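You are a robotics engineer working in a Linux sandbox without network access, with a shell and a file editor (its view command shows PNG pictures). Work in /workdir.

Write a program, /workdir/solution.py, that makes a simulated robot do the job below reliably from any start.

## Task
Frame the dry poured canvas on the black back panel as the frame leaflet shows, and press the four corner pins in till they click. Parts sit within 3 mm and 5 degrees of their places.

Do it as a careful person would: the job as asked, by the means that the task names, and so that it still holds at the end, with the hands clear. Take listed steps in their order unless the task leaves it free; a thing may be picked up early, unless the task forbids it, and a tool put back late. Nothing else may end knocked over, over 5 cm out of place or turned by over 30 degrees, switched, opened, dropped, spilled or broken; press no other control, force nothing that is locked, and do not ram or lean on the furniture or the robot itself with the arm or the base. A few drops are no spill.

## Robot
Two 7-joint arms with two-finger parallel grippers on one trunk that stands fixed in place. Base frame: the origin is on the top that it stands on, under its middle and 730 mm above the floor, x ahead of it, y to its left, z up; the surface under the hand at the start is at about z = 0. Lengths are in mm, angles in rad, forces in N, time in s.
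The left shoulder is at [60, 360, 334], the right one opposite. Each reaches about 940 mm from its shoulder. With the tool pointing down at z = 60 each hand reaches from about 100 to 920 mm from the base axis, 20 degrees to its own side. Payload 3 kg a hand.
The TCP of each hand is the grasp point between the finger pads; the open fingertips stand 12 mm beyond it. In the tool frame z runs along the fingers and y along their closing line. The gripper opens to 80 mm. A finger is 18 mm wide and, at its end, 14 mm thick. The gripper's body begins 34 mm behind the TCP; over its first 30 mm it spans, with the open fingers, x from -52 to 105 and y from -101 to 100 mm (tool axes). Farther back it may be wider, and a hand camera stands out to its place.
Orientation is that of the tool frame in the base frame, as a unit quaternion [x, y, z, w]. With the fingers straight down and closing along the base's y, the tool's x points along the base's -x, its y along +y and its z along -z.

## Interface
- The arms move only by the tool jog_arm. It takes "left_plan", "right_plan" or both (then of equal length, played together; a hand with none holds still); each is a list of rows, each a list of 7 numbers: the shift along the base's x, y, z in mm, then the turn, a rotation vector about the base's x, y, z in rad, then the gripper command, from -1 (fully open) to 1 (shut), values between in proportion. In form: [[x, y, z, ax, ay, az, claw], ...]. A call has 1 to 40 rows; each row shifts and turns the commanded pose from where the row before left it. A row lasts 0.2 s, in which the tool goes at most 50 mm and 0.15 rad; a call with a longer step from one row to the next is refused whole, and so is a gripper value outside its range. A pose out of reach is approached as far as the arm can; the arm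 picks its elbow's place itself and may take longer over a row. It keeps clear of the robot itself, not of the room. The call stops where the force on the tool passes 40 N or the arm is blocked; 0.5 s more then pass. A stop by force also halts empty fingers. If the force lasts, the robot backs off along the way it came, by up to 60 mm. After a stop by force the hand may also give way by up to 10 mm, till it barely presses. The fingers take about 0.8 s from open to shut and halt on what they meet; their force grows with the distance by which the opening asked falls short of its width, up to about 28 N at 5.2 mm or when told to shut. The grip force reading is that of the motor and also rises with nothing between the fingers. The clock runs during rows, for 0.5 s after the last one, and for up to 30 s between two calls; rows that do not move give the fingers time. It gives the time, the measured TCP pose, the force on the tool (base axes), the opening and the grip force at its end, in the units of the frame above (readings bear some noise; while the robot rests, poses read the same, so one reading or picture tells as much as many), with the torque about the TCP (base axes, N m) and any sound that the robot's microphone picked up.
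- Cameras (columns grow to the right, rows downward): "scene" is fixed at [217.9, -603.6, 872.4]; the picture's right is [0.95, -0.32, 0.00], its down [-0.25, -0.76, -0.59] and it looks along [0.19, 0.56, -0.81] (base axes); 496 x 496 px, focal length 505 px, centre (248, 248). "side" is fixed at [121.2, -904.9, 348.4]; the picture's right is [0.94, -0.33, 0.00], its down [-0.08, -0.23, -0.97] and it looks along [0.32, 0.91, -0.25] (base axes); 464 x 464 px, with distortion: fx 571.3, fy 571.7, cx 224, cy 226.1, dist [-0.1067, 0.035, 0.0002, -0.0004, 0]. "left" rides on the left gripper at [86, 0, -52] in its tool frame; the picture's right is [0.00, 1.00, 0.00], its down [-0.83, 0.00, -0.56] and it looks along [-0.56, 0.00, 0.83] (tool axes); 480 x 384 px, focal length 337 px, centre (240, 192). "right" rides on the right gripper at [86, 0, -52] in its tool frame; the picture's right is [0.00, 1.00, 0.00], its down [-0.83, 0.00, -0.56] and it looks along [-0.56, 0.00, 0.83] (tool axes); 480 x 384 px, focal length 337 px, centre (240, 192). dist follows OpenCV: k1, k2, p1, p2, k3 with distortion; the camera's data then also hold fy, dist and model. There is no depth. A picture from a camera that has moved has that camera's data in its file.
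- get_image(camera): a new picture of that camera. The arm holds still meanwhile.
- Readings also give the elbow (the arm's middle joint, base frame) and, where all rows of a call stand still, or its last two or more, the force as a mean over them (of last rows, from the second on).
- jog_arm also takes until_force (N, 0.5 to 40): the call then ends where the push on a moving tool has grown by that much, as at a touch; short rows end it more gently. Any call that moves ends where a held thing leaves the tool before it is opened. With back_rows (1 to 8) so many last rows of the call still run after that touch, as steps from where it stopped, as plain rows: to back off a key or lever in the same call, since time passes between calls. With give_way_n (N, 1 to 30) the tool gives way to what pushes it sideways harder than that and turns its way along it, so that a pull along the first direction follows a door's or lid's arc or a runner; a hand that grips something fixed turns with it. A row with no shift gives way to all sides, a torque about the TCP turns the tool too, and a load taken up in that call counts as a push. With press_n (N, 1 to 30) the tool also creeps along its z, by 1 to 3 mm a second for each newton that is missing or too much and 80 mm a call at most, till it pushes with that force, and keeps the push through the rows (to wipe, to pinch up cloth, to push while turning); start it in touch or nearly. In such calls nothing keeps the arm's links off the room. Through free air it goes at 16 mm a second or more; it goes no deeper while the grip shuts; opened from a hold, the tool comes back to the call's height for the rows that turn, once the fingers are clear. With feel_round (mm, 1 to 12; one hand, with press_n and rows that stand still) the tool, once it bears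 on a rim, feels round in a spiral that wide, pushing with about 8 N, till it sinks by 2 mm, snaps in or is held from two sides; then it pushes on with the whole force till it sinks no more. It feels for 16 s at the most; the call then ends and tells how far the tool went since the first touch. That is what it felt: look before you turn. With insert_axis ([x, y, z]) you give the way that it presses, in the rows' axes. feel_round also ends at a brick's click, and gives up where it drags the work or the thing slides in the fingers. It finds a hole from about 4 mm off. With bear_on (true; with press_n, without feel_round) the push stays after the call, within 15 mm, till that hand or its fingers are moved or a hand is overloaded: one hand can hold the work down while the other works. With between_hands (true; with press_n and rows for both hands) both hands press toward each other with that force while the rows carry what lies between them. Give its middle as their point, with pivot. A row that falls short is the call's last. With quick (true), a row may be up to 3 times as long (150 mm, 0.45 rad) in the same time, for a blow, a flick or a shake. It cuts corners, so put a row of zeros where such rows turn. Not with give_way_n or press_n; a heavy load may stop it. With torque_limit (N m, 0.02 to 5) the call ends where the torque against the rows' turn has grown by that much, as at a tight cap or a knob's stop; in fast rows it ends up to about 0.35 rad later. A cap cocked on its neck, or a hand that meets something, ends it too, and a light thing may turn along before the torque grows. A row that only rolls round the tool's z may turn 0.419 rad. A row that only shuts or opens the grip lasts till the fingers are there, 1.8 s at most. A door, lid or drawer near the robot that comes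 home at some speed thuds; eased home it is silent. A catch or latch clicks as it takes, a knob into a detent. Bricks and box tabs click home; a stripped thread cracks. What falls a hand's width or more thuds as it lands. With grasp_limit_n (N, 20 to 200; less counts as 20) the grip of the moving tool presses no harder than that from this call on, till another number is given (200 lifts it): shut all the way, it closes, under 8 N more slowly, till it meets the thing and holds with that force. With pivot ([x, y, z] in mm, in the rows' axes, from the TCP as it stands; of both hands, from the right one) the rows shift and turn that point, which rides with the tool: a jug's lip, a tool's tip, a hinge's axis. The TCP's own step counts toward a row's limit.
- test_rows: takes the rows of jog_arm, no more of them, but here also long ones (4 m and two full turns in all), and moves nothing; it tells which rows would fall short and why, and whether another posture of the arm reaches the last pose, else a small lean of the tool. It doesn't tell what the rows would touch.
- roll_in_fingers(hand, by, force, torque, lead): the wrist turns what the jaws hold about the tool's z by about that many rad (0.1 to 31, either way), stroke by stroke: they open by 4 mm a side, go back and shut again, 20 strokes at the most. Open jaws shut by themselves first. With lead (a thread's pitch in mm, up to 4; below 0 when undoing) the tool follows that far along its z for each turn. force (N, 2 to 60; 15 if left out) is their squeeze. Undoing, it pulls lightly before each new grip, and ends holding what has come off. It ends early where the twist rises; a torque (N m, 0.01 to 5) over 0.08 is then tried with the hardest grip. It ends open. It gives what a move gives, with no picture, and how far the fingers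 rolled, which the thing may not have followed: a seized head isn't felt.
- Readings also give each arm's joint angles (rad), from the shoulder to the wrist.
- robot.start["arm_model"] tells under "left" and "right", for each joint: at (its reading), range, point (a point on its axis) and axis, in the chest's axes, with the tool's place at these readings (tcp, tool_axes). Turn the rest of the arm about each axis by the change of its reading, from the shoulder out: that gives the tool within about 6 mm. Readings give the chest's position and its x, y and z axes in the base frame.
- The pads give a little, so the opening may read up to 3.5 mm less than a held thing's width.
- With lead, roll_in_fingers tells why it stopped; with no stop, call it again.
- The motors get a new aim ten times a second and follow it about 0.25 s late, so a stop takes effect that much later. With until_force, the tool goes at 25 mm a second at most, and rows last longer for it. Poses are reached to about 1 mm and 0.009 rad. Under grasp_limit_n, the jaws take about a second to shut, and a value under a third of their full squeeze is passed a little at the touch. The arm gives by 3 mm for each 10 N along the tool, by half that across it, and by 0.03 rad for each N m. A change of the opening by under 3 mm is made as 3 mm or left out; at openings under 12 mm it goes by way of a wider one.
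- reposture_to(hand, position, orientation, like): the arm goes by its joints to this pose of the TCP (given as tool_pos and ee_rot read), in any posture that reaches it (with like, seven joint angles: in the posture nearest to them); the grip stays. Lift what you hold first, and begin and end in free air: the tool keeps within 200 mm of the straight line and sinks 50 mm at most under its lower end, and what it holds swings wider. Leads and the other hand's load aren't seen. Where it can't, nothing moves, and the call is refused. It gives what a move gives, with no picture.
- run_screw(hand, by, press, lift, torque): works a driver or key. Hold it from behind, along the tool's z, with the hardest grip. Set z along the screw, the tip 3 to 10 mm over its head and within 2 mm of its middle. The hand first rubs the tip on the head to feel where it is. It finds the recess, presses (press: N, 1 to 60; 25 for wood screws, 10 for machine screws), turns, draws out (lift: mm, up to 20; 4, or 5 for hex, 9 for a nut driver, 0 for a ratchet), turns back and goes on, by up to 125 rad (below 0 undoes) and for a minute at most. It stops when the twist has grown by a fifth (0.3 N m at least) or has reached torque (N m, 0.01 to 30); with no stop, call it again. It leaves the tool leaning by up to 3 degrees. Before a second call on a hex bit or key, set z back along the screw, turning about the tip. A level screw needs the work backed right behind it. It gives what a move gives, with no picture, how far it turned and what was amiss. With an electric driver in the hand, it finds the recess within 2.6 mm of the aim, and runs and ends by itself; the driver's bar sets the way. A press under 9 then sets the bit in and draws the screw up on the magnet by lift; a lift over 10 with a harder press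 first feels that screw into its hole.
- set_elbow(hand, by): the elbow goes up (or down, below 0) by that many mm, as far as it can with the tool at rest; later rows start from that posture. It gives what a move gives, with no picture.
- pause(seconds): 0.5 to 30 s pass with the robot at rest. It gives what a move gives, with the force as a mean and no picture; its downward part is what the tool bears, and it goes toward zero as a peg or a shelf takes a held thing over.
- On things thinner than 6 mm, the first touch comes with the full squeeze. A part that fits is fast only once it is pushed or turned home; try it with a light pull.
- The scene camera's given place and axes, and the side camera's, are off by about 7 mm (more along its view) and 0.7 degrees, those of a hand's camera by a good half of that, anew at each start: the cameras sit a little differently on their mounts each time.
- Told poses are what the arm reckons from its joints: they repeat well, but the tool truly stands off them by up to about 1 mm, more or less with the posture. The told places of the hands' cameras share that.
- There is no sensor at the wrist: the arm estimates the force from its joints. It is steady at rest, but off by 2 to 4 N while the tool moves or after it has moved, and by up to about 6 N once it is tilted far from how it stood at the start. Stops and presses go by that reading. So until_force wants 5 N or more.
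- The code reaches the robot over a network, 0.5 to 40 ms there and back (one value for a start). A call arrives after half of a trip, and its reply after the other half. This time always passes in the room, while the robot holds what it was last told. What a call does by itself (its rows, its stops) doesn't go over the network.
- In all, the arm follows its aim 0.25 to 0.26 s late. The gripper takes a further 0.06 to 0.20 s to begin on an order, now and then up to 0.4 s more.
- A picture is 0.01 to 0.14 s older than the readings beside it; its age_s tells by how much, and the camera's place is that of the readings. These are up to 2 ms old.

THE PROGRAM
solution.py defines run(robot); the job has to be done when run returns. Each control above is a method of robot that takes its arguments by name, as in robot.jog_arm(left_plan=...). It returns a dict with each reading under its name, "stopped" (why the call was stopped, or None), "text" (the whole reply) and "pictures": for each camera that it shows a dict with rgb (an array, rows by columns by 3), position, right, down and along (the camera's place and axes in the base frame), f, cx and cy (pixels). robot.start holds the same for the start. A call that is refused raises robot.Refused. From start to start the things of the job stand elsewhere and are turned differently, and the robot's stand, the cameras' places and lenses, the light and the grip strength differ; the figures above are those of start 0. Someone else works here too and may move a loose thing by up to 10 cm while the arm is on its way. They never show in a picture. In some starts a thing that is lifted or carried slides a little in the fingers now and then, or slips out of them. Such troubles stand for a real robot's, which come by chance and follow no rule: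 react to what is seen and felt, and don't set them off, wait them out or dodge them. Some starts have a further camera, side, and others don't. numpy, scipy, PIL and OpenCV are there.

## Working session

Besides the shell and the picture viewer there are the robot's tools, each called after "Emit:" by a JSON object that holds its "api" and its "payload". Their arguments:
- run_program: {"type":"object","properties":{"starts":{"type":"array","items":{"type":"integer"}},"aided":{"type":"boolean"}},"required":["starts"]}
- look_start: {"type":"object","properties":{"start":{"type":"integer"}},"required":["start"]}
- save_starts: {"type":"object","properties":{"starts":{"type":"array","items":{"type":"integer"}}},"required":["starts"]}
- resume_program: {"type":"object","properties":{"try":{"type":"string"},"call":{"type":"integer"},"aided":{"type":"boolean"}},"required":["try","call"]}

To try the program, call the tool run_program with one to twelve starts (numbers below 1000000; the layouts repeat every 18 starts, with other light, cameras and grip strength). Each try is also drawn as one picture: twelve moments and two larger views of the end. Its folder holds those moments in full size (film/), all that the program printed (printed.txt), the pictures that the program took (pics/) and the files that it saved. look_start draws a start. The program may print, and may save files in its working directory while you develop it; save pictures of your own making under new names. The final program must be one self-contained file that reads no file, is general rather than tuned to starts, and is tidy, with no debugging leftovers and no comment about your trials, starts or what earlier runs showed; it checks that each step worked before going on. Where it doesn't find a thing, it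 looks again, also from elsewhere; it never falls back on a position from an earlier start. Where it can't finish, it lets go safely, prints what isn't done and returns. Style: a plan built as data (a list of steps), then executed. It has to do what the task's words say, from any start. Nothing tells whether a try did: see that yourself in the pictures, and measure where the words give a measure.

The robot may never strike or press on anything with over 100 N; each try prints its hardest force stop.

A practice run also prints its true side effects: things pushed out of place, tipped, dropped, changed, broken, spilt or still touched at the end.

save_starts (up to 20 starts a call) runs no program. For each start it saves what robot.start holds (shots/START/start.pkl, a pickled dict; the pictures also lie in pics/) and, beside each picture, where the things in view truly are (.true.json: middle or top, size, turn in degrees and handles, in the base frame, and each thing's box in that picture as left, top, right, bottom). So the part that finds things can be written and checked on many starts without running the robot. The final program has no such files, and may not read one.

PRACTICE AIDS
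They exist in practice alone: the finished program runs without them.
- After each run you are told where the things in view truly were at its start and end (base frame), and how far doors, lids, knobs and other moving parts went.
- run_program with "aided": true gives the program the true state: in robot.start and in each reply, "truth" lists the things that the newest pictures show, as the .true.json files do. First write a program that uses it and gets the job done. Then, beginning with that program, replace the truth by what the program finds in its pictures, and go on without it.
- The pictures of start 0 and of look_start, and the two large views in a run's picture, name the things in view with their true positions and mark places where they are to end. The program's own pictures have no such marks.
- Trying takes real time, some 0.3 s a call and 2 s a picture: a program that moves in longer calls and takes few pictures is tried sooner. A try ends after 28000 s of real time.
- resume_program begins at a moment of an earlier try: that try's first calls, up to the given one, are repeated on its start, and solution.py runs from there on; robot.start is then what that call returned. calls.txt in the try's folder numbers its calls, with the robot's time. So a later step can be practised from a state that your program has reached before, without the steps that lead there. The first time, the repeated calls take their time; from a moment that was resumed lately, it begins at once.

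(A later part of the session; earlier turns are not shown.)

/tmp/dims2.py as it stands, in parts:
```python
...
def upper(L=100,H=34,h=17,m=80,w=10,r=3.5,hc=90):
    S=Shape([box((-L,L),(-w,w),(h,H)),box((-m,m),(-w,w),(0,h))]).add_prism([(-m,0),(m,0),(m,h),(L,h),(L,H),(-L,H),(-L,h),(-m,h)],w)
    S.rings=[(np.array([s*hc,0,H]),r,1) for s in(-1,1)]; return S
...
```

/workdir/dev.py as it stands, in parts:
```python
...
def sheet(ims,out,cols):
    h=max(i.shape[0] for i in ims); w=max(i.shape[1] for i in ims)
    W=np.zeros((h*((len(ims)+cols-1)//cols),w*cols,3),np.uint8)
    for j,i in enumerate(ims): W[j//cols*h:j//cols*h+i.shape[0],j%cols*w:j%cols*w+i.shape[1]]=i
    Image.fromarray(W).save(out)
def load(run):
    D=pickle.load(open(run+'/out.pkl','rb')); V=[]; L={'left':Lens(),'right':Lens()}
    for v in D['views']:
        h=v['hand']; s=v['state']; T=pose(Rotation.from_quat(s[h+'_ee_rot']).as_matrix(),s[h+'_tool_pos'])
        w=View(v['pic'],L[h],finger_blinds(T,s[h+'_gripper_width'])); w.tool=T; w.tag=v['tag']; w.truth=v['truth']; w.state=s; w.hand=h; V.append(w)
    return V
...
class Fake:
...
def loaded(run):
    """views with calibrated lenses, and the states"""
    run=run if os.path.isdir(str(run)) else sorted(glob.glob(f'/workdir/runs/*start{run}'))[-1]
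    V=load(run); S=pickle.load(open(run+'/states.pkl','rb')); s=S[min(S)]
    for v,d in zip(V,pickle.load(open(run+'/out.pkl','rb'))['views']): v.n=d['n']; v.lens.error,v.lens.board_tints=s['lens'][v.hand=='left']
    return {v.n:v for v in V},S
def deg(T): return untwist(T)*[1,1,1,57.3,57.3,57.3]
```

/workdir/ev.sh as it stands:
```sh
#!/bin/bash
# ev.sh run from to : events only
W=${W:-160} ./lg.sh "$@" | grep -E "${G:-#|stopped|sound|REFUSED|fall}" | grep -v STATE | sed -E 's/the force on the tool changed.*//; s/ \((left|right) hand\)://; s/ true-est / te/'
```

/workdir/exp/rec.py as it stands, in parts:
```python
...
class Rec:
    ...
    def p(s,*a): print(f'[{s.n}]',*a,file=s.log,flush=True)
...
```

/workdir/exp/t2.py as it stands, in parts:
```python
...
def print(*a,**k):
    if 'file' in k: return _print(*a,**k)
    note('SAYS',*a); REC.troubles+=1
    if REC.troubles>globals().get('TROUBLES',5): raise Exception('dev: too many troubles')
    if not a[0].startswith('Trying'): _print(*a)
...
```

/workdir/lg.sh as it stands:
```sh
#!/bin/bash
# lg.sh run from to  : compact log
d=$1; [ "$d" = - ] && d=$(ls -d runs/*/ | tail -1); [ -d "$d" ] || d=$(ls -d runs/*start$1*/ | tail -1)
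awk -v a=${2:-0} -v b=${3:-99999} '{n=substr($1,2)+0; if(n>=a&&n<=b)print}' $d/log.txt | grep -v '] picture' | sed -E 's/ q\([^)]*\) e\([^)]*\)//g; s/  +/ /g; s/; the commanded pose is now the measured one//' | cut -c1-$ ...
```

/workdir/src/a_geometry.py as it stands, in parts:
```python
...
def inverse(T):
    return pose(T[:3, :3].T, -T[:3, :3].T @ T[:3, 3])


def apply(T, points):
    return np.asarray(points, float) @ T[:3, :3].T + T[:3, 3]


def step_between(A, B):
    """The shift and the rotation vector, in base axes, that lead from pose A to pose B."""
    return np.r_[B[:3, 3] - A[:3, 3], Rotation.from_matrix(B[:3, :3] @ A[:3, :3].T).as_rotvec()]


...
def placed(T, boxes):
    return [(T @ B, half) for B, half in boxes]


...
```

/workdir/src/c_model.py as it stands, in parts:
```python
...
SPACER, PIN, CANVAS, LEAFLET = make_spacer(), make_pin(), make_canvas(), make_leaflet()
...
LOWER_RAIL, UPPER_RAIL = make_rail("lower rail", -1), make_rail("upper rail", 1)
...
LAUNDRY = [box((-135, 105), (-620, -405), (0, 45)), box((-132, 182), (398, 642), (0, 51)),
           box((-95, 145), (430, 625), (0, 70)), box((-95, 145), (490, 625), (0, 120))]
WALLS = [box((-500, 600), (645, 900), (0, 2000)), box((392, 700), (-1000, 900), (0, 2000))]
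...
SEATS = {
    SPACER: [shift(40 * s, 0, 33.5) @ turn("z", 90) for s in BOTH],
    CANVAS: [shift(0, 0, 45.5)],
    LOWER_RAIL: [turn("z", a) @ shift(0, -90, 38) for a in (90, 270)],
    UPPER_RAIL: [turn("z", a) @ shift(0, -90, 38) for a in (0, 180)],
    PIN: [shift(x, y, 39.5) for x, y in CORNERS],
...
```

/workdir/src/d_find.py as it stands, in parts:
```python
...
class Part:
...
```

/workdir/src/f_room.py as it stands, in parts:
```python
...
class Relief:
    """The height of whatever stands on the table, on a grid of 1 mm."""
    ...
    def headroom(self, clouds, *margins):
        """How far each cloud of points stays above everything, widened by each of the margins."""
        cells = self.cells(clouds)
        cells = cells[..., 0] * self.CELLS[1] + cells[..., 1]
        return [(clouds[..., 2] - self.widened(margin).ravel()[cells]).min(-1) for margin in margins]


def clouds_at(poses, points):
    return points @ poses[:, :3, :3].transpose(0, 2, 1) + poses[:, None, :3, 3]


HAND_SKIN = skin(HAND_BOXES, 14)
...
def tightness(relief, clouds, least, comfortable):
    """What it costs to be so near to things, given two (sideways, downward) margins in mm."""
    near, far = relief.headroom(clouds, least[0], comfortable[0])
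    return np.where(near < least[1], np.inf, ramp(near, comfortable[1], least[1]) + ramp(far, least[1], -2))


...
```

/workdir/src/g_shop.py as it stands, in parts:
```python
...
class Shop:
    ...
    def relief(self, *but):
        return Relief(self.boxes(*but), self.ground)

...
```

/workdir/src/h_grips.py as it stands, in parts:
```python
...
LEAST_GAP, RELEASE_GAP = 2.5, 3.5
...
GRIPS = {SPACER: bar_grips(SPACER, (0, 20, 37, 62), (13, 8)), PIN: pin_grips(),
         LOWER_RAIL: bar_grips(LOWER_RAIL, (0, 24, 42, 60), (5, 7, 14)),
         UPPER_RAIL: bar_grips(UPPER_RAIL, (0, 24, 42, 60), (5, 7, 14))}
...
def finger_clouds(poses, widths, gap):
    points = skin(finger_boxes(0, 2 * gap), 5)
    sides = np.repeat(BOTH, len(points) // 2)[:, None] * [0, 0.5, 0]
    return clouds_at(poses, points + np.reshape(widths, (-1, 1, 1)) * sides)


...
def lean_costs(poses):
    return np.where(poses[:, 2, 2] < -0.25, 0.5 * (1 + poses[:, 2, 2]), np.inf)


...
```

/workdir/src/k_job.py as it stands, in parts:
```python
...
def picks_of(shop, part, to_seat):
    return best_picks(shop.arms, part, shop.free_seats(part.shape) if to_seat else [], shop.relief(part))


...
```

```bash
cd /workdir; G='#|REFUSED' W=170 ./ev.sh 187 | grep -vE 'last_look|seen_shift|sighted' | head -90
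```

```text
[14] # inspect lower rail 0.93 [ 0.2 -0.1 -0.1 -0.3 -0.2 0.1] te[ 0.3 0.4 -0.1] tilt 0 at [ 61.3 132.5 29.1] misfit 254.6
[15] # PICK lower rail [ 61.3 132.5 29.1] L1.2(o-27/p-10 k0 d0.4)
[25] # look_at_load lower rail 0.82 [ 0. 0.1 -0. -0.1 0. -0. ] te[-0.7 -0.3 0.3] tilt 0
[30] # look_at_load lower rail 0.65 [-0.8 0.7 -0.9 -0.6 2.3 0.2] te[ 0.5 -1.2 -2.7] tilt 11
[43] # watch lower rail 0.68 [-1.3 -0.9 -3.7 0.4 1.7 -0.2] te[-0.2 0.6 0.9] tilt 12 est tilt 11.3
[43] # watch back panel 0.83 [ 0.1 -1.3 -0.2 -0. -0.2 -0.1] 
[50] # LOWERED True drop 1.0 [ 0.2 0.4 2. -0.1 -0.4 0. ]
[62] # inspect lower rail 0.85 [-0.3 0. 0.1 0.1 0. 0.2] te[ 0.3 0.2 -0.1] tilt 0 at [90. -0.3 38.1] misfit 0.6
[77] # inspect lower rail 0.91 [0.5 0.6 0.4 0.8 0.1 0.1] te[0.2 0.1 0.3] tilt 0 at [ 0.7 281. 28.7] misfit 391.0
[82] # PICK lower rail [ 0.7 281. 28.7] L1.9(o38/p-20 k0 d0.5)
[93] # look_at_load lower rail 0.88 [-0.2 0.1 0.3 -0. 0.2 0. ] te[ 1. -0.1 -0.3] tilt 0
[99] # look_at_load lower rail 0.78 [ 0.1 -0.3 -0.3 0.3 -0.1 0.1] te[ 0.6 -1. 1. ] tilt 11
[111] # watch lower rail 0.89 [ 1.3 -1.2 -1.2 -0.4 -0. -0.1] te[0.8 0.6 1.7] tilt 11 est tilt 11.0
[111] # watch back panel 0.78 [ 0.3 -0.7 -0. 0.1 -0. 0. ] 
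[117] # LOWERED True drop 2.3 [-0.2 0.9 2.5 0. 0.3 -0.2]
[129] # inspect lower rail 0.85 [-0.4 -0.2 -0.4 -1.4 -0. -0.4] te[ 0.5 -0.1 0.4] tilt 0 at [-90.2 0.4 37.6] misfit 1.5
[139] # inspect upper rail 0.91 [-0.1 -0.5 0.3 -0.5 0.1 0. ] te[ 0.4 -0.1 0.2] tilt 0 at [ 39.4 226.1 28.8] misfit 153.0
[140] # PICK upper rail [ 39.4 226.1 28.8] L1.3(o-38/p10 k0 d0.4)
[150] # look_at_load upper rail 0.88 [ 0.6 0.4 1.2 0.5 -1.1 0.1] te[ 1.9 0.2 -0.5] tilt 0
[155] # look_at_load upper rail 0.84 [-0.3 -0.1 -0.8 0.3 1.1 -0. ] te[ 0.7 -0. 0.4] tilt 11
[167] # watch upper rail 0.66 [-0.4 0.3 -0.7 -0.1 0.2 0. ] te[0.5 0.2 0.8] tilt 11 est tilt 10.8
[167] # watch back panel 0.68 [-0.9 -1.3 -0.5 0. -0. 0.2] 
[176] # LOWERED True drop 4.3 [-0.5 -0.7 5.7 -0.3 -0.2 0.3]
[188] # inspect upper rail 0.39 [-1.1 -2.1 -0. 3.6 1.1 -1.4] te[ -1. -10. 5.] tilt 22 at [ 1.1 -87.9 38. ] misfit 6.2
[188] # SAYS Trying again: a upper rail is not where it was.
[217] # inspect upper rail 0.90 [-0.1 0.2 -1.7 1.1 0.9 -0.1] te[ 0.3 -0.6 0.6] tilt 22 at [ -0.2 -97.3 42.4] misfit 19.1
[218] # PICK upper rail [ -0.2 -97.3 42.4] L1.2(o24/p0 k0 d0.4)
[229] # look_at_load upper rail 0.56 [-0.1 -0.3 0.2 0.2 0. 0.3] te[1.1 0. 0.4] tilt 21
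[234] # look_at_load upper rail 0.78 [ 0.8 -0. -1. -0.6 0.1 0.1] te[ 0.8 -0.7 1.1] tilt 12
[246] # watch upper rail 0.76 [-0.1 1. 1. -0.4 0. -0.2] te[0.5 0.7 0.7] tilt 12 est tilt 11.6
[246] # watch back panel 0.66 [-0.1 -0.8 -0.2 0.1 0.1 -0. ] 
[254] # LOWERED True drop 3.8 [-0.1 -0.8 4.4 -0.1 -0. 0.1]
[266] # inspect upper rail 0.95 [-0.2 0.2 -0.4 -0.9 0. 0.2] te[-0.1 -0.7 0.4] tilt 0 at [ 0.2 -90.2 37.6] misfit 1.1
[276] # inspect upper rail 0.93 [0. 0.2 0.2 0.1 0.1 0. ] te[0.7 0.1 0.3] tilt 0 at [ 0.4 338.9 28.7] misfit 249.4
[277] # PICK upper rail [ 0.4 338.9 28.7] L2.5(o56/p-10 k0 d0.6)
[287] # look_at_load upper rail 0.82 [-0.5 0. 1.1 -0.8 0.6 0.2] te[ 1.3 0.3 -0.2] tilt 0
[292] # look_at_load upper rail 0.86 [ 0.4 -0.3 -1. -0.1 -0.5 -0.1] te[0.5 0.4 0.8] tilt 11
[304] # watch upper rail 0.71 [ 0.4 0.9 -1.1 1.6 -0.2 -0.2] te[ 0.5 -0.3 1.9] tilt 11 est tilt 9.5
[304] # watch back panel 0.43 [ 0.3 -0.1 -0.2 -0. -0. 0.1] 
[313] # LOWERED False drop 4.1 [-0.4 -1.1 7.3 -0.2 0.4 0.4]
[326] # watch upper rail 0.78 [0.1 1.3 3.7 0.1 4.1 0.1] te[-0.3 -1.3 2.5] tilt 12 est tilt 11.8
[326] # watch back panel 0.68 [ 0.3 -0.2 -0.9 0. -0. 0. ] 
[335] # LOWERED False drop 4.3 [ 0. -1.9 8.3 -0.1 0.1 -0.2]
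[348] # watch upper rail 0.67 [-0.7 -1.9 0.3 -6.4 -0.3 0. ] te[ 0.6 -0. 1.4] tilt 12 est tilt 17.5
[348] # watch back panel 0.80 [-0.5 0.3 -1.1 0. -0.1 0.4] 
[348] # NO LANDING
[348] # SAYS Trying again: a upper rail does not go into its seat.
[359] # look_at_load upper rail 0.75 [-1. -0.9 2.2 3.7 1.1 0.3] te[ 1.7 1.1 -1.2] tilt 6
[373] # inspect upper rail 0.89 [ 0.7 1.5 -0.4 -0.3 0. -0.3] te[ 1. -0.5 0.4] tilt 0 at [ 30.7 176.5 28.6] misfit 92.8
[374] # PICK upper rail [ 30.7 176.5 28.6] L1.3(o-3/p-20 k0 d0.4)
[384] # look_at_load upper rail 0.56 [ 0.2 0.3 -0.4 -0.1 -0.1 0.1] te[ 1.5 -0.2 1. ] tilt 0
[387] # SAYS Trying again: the left arm stopped short (stopped the held thing left the tool).
[418] # inspect upper rail 0.95 [ 1.7 -0.6 -5.2 0.9 -1.7 0.1] te[ 0.4 -0.4 0.8] tilt 34 at [ 13.2 116.4 31.2] misfit 41.3
[418] # SAYS Trying again: there is no way to take a upper rail.
[428] # inspect upper rail 0.82 [-0.4 -0.2 0.4 -0.1 0. 0. ] te[0.8 0.1 0.6] tilt 34 at [ 12.8 116. 31.4] misfit 40.7
[428] # SAYS Trying again: there is no way to take a upper rail.
[438] # inspect upper rail 0.90 [ 0. -0.3 -0.2 -0.3 -0. -0. ] te[0.8 0.2 0.9] tilt 34 at [ 12.8 115.8 31.1] misfit 40.5
[438] # SAYS Trying again: there is no way to take a upper rail.
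[438] # END cpu 172 real 633
```

```bash
cd /workdir; rm -f v/a.png; W=140 ./lg.sh 187 172 178; W=140 ./lg.sh 187 309 314; cat > /tmp/b2.py <<'E'
exec(open('/workdir/dev.py').read())
V,S=loaded('runs/030_start187')
ns=[n for n in V if 156<n<218 or 293<n<330]; print(ns)
ns=[162,167,183,188,212,217,304,321,326]
ims=[cv2.putText(V[n].rgb.astype(np.uint8)[::-1,::-1].copy(),str(n),(5,20),0,0.7,(255,0,0),2) for n in ns if n in V]
sheet(ims,'v/a.png',3)
E
python3 /tmp/b2.py
```

```text
[172] test seat/best_landing/within_reach/reaches every row is in reach
[173] jog seat t=530 L1 p(342.6 -50.4 84.8) F(-0.6 -0.7 -0.6) w19.8 
[174] jog seat/lower_bar {'until_force': 8} t=532 L8 p(343.9 -50.6 79.2) F(0.2 -0.1 -1.7) w19.8 
[175] jog seat/lower_bar t=534 L9 p(342.7 -50.9 72.5) F(0.0 -1.3 -1.1) w19.8 
[176] jog seat/lower_bar/touch {'until_force': 9} t=536 L6 p(343.4 -51.1 65.4) F(0.1 0.8 3.4) w19.8 
[176] # LOWERED True drop 4.3 [-0.5 -0.7 5.7 -0.3 -0.2 0.3]
[177] jog seat/let_go/set_gap t=538 L3 p(343.4 -51.2 65.3) F(0.0 -0.9 0.2) w27.9 
[178] jog seat/let_go t=540 L4 p(342.7 -51.7 92.9) F(1.3 -0.8 -0.2) w27.9 
[178] # STATE upper rail cpu 75 real 255
[309] test seat/best_landing/within_reach/reaches every row is in reach
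[310] jog seat t=711 L2 p(360.5 146.1 86.5) F(0.2 -1.1 0.8) w19.8 
[311] jog seat/lower_bar {'until_force': 8} t=713 L8 p(358.7 145.8 76.2) F(0.6 -0.8 0.5) w19.8 
[312] jog seat/lower_bar t=716 L9 p(360.3 145.6 75.4) F(2.9 -1.1 2.3) w19.8 
[313] jog seat/lower_bar/touch {'until_force': 9} t=718 L6 p(360.1 146.2 68.1) F(0.9 1.3 1.5) w19.8 stopped in row 6 (left hand): the force 
[313] # LOWERED False drop 4.1 [-0.4 -1.1 7.3 -0.2 0.4 0.4]
[314] jog seat t=719 L4 p(360.3 145.6 78.2) F(1.0 1.2 -0.5) w19.8 
[162, 167, 183, 188, 198, 203, 212, 217, 299, 304, 321, 326]
```

View /workdir/v/a.png

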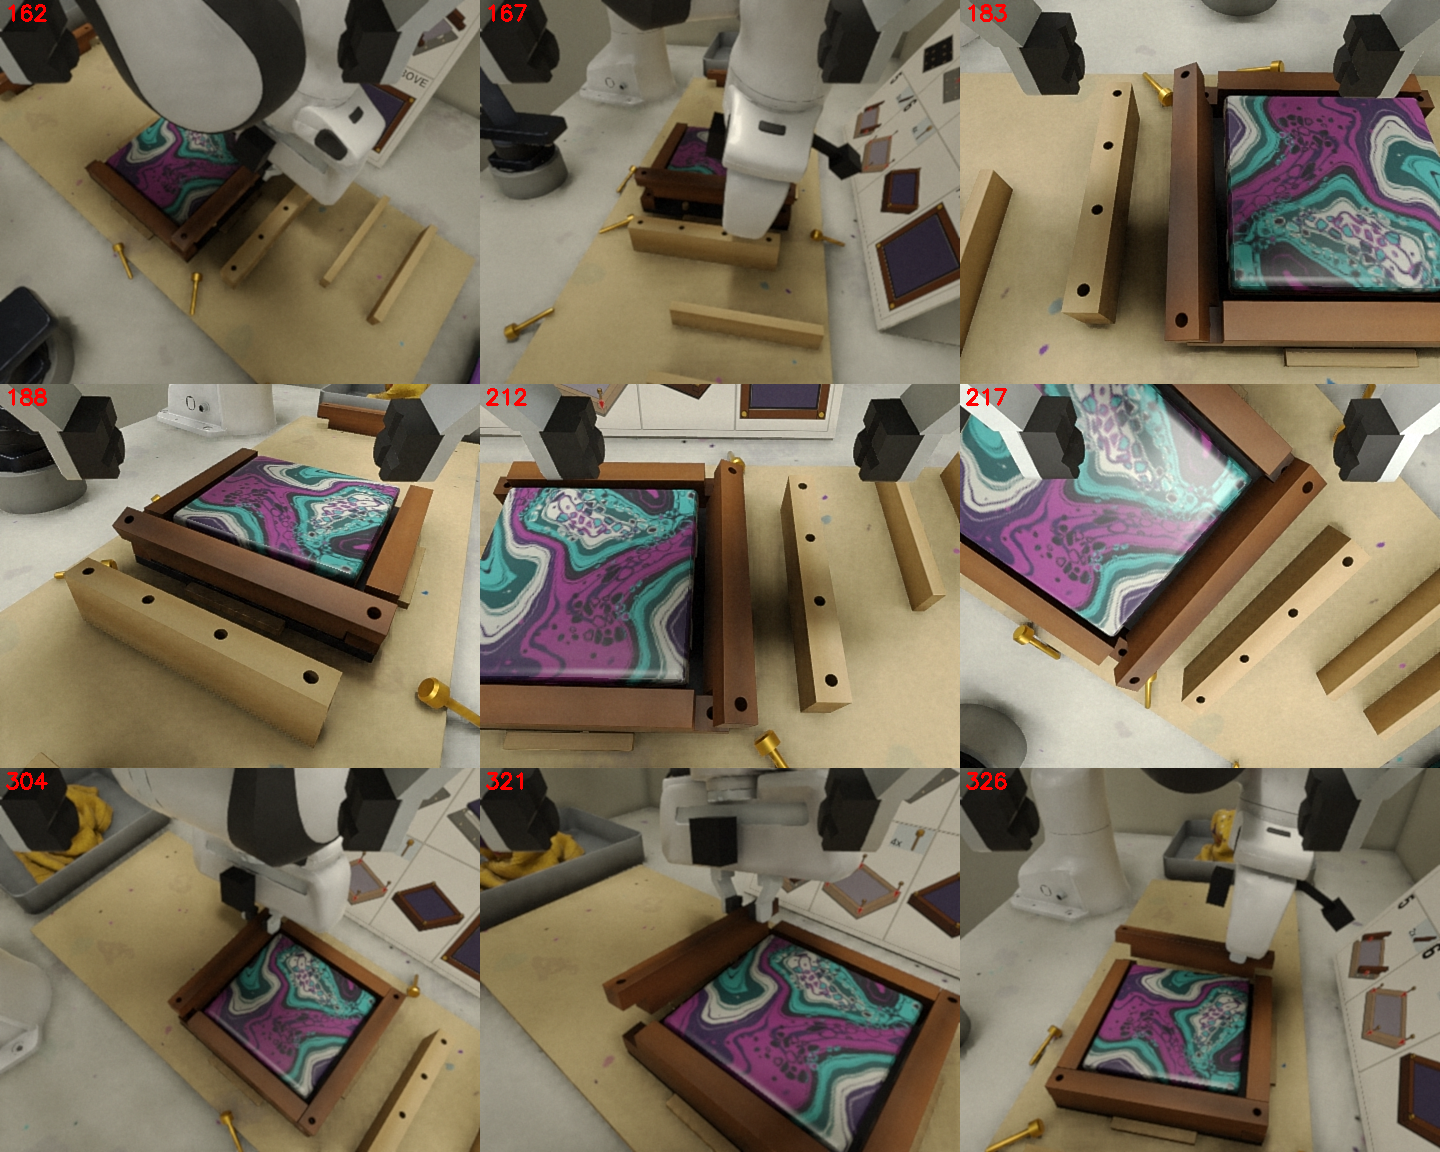

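```bash
cd /workdir; rm -f v/a.png; cat >> dev.py <<'E'
def state(run,n):
    run=run if os.path.isdir(str(run)) else sorted(glob.glob(f'/workdir/runs/*start{run}'))[-1]
    S=pickle.load(open(run+'/states.pkl','rb')); s=S[max(k for k in S if k<=n)]
    D=pickle.load(open('/workdir/worlds/0.pkl','rb')); shop=Shop(Fake(dict(D['start'],arm_model=s['model'])))
    N={x.name:x for x in SEATS}; shop.bench=s['bench']; shop.scenery=s['scenery']; shop.ground=Relief(shop.scenery+placed(shop.bench,LAUNDRY+WALLS))
    for k,T,seated in s['parts']: shop.parts.append(Part(N[k],T)); shop.parts[-1].seated=seated
    return shop
def desc(p):
    G=p.square; skew=math.degrees(np.linalg.norm(step_between(G,p.grip)[3:]))
    if p.part.shape is PIN: d='l%d%s'%(round(math.degrees(math.asin(-G[2,2]))),'' if G[2,0]<1e-6 else 'f')+('E' if abs(G[2,1])>.5 else 's' if apply(G,(0,0,8))[2]<12 else '')
    else: d='o%d/p%d'%(apply(G,(0,0,12))[0],round(math.degrees(math.asin(G[0,2]))))
    return '%s%.1f(%s k%d d%.1f)'%(p.arm.name[0].upper(),p.cost,d,round(skew),p.detour)
E
cat > /tmp/b2.py <<'E'
exec(open('/workdir/dev.py').read())
V,S=loaded('runs/030_start187')
ns=[n for n in V if 400<n<430]; print(ns)
sheet([V[n].rgb.astype(np.uint8)[::-1,::-1] for n in ns[-4:-1]],'v/a.png',3)
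shop=state(187,438)
part=[p for p in shop.parts if p.shape is UPPER_RAIL and not p.seated][0]
print(deg(inverse(shop.bench)@part.T), (inverse(shop.bench)@part.T)[:3,:3]*10)
g=GRIPS[UPPER_RAIL]; relief=shop.relief(part); P=part.T@g.poses
lc=np.isfinite(lean_costs(P)); near,=relief.headroom(finger_clouds(P,g.widths,LEAST_GAP),1); hand=np.isfinite(tightness(relief,clouds_at(P,HAND_SKIN),(2,1.5),(10,10)))
print(len(P),lc.sum(),(lc&(near>0.7)).sum(),(lc&hand).sum(),(lc&hand&(near>0.7)).sum(),near[lc&hand].max())
print([desc(p) for p in picks_of(shop,part,True)])
E
python3 /tmp/b2.py; W=150 ./lg.sh 187 384 390; W=200 ./lg.sh 187 418 422
```

```text
[404, 413, 418, 423, 428]
[ 12.8 116.   31.4  33.    0.1   0.5] [[10.  -0.1  0. ]
 [ 0.1  8.4 -5.4]
 [ 0.   5.4  8.4]]
3540 2124 84 45 0 -3.768423960107995
[]
[384] # look_at_load upper rail 0.56 [ 0.2 0.3 -0.4 -0.1 -0.1 0.1] true-est [ 1.5 -0.2 1. ] tilt 0
[385] test best_landing/within_reach/reaches every row is in reach
[386] jog seat t=825 L1 p(333.2 225.0 89.9) F(-0.4 -0.8 -1.2) w19.8 
[387] rep seat/swing t=826 L0 p(310.8 160.1 119.9) F(-0.2 -1.1 -0.5) w0.0 stopped (left hand): the held thing left the tool
[387] # SAYS Trying again: the left arm stopped short (stopped (left hand): the held thing left the tool).
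[388] jog recover/set_gap t=828 L3 p(310.7 160.0 119.9) F(-0.4 -1.3 -0.6) w8.1 
[389] jog recover t=829 L3 p(310.6 159.8 140.6) F(0.5 -1.2 -1.2) w8.1 
[389] # STATE upper rail cpu 141 real 565
[390] jog search/two_views/make_way/park t=830 L1 p(310.6 159.8 140.4) F(0.6 -1.1 -1.2) w8.1 
[418] # inspect upper rail 0.95 [ 1.7 -0.6 -5.2 0.9 -1.7 0.1] true-est [ 0.4 -0.4 0.8] tilt 34 at [ 13.2 116.4 31.2] misfit 41.3
[418] # SAYS Trying again: there is no way to take a upper rail.
[418] # STATE upper rail cpu 165 real 614
[419] test inspect/close_views/two_views/within_reach/reaches every row is in reach
[420] jog inspect/close_views/two_views t=886 L1 p(356.5 91.2 160.2) F(0.2 -2.1 0.7) w80.1 
[421] rep inspect/close_views/two_views/swing t=887 L0 p(396.0 138.4 156.0) F(1.4 -1.6 0.9) w80.1 
[422] jog inspect/close_views/two_views t=888 L1 p(394.9 138.2 154.7) F(1.4 -1.1 0.7) w80.1 
```

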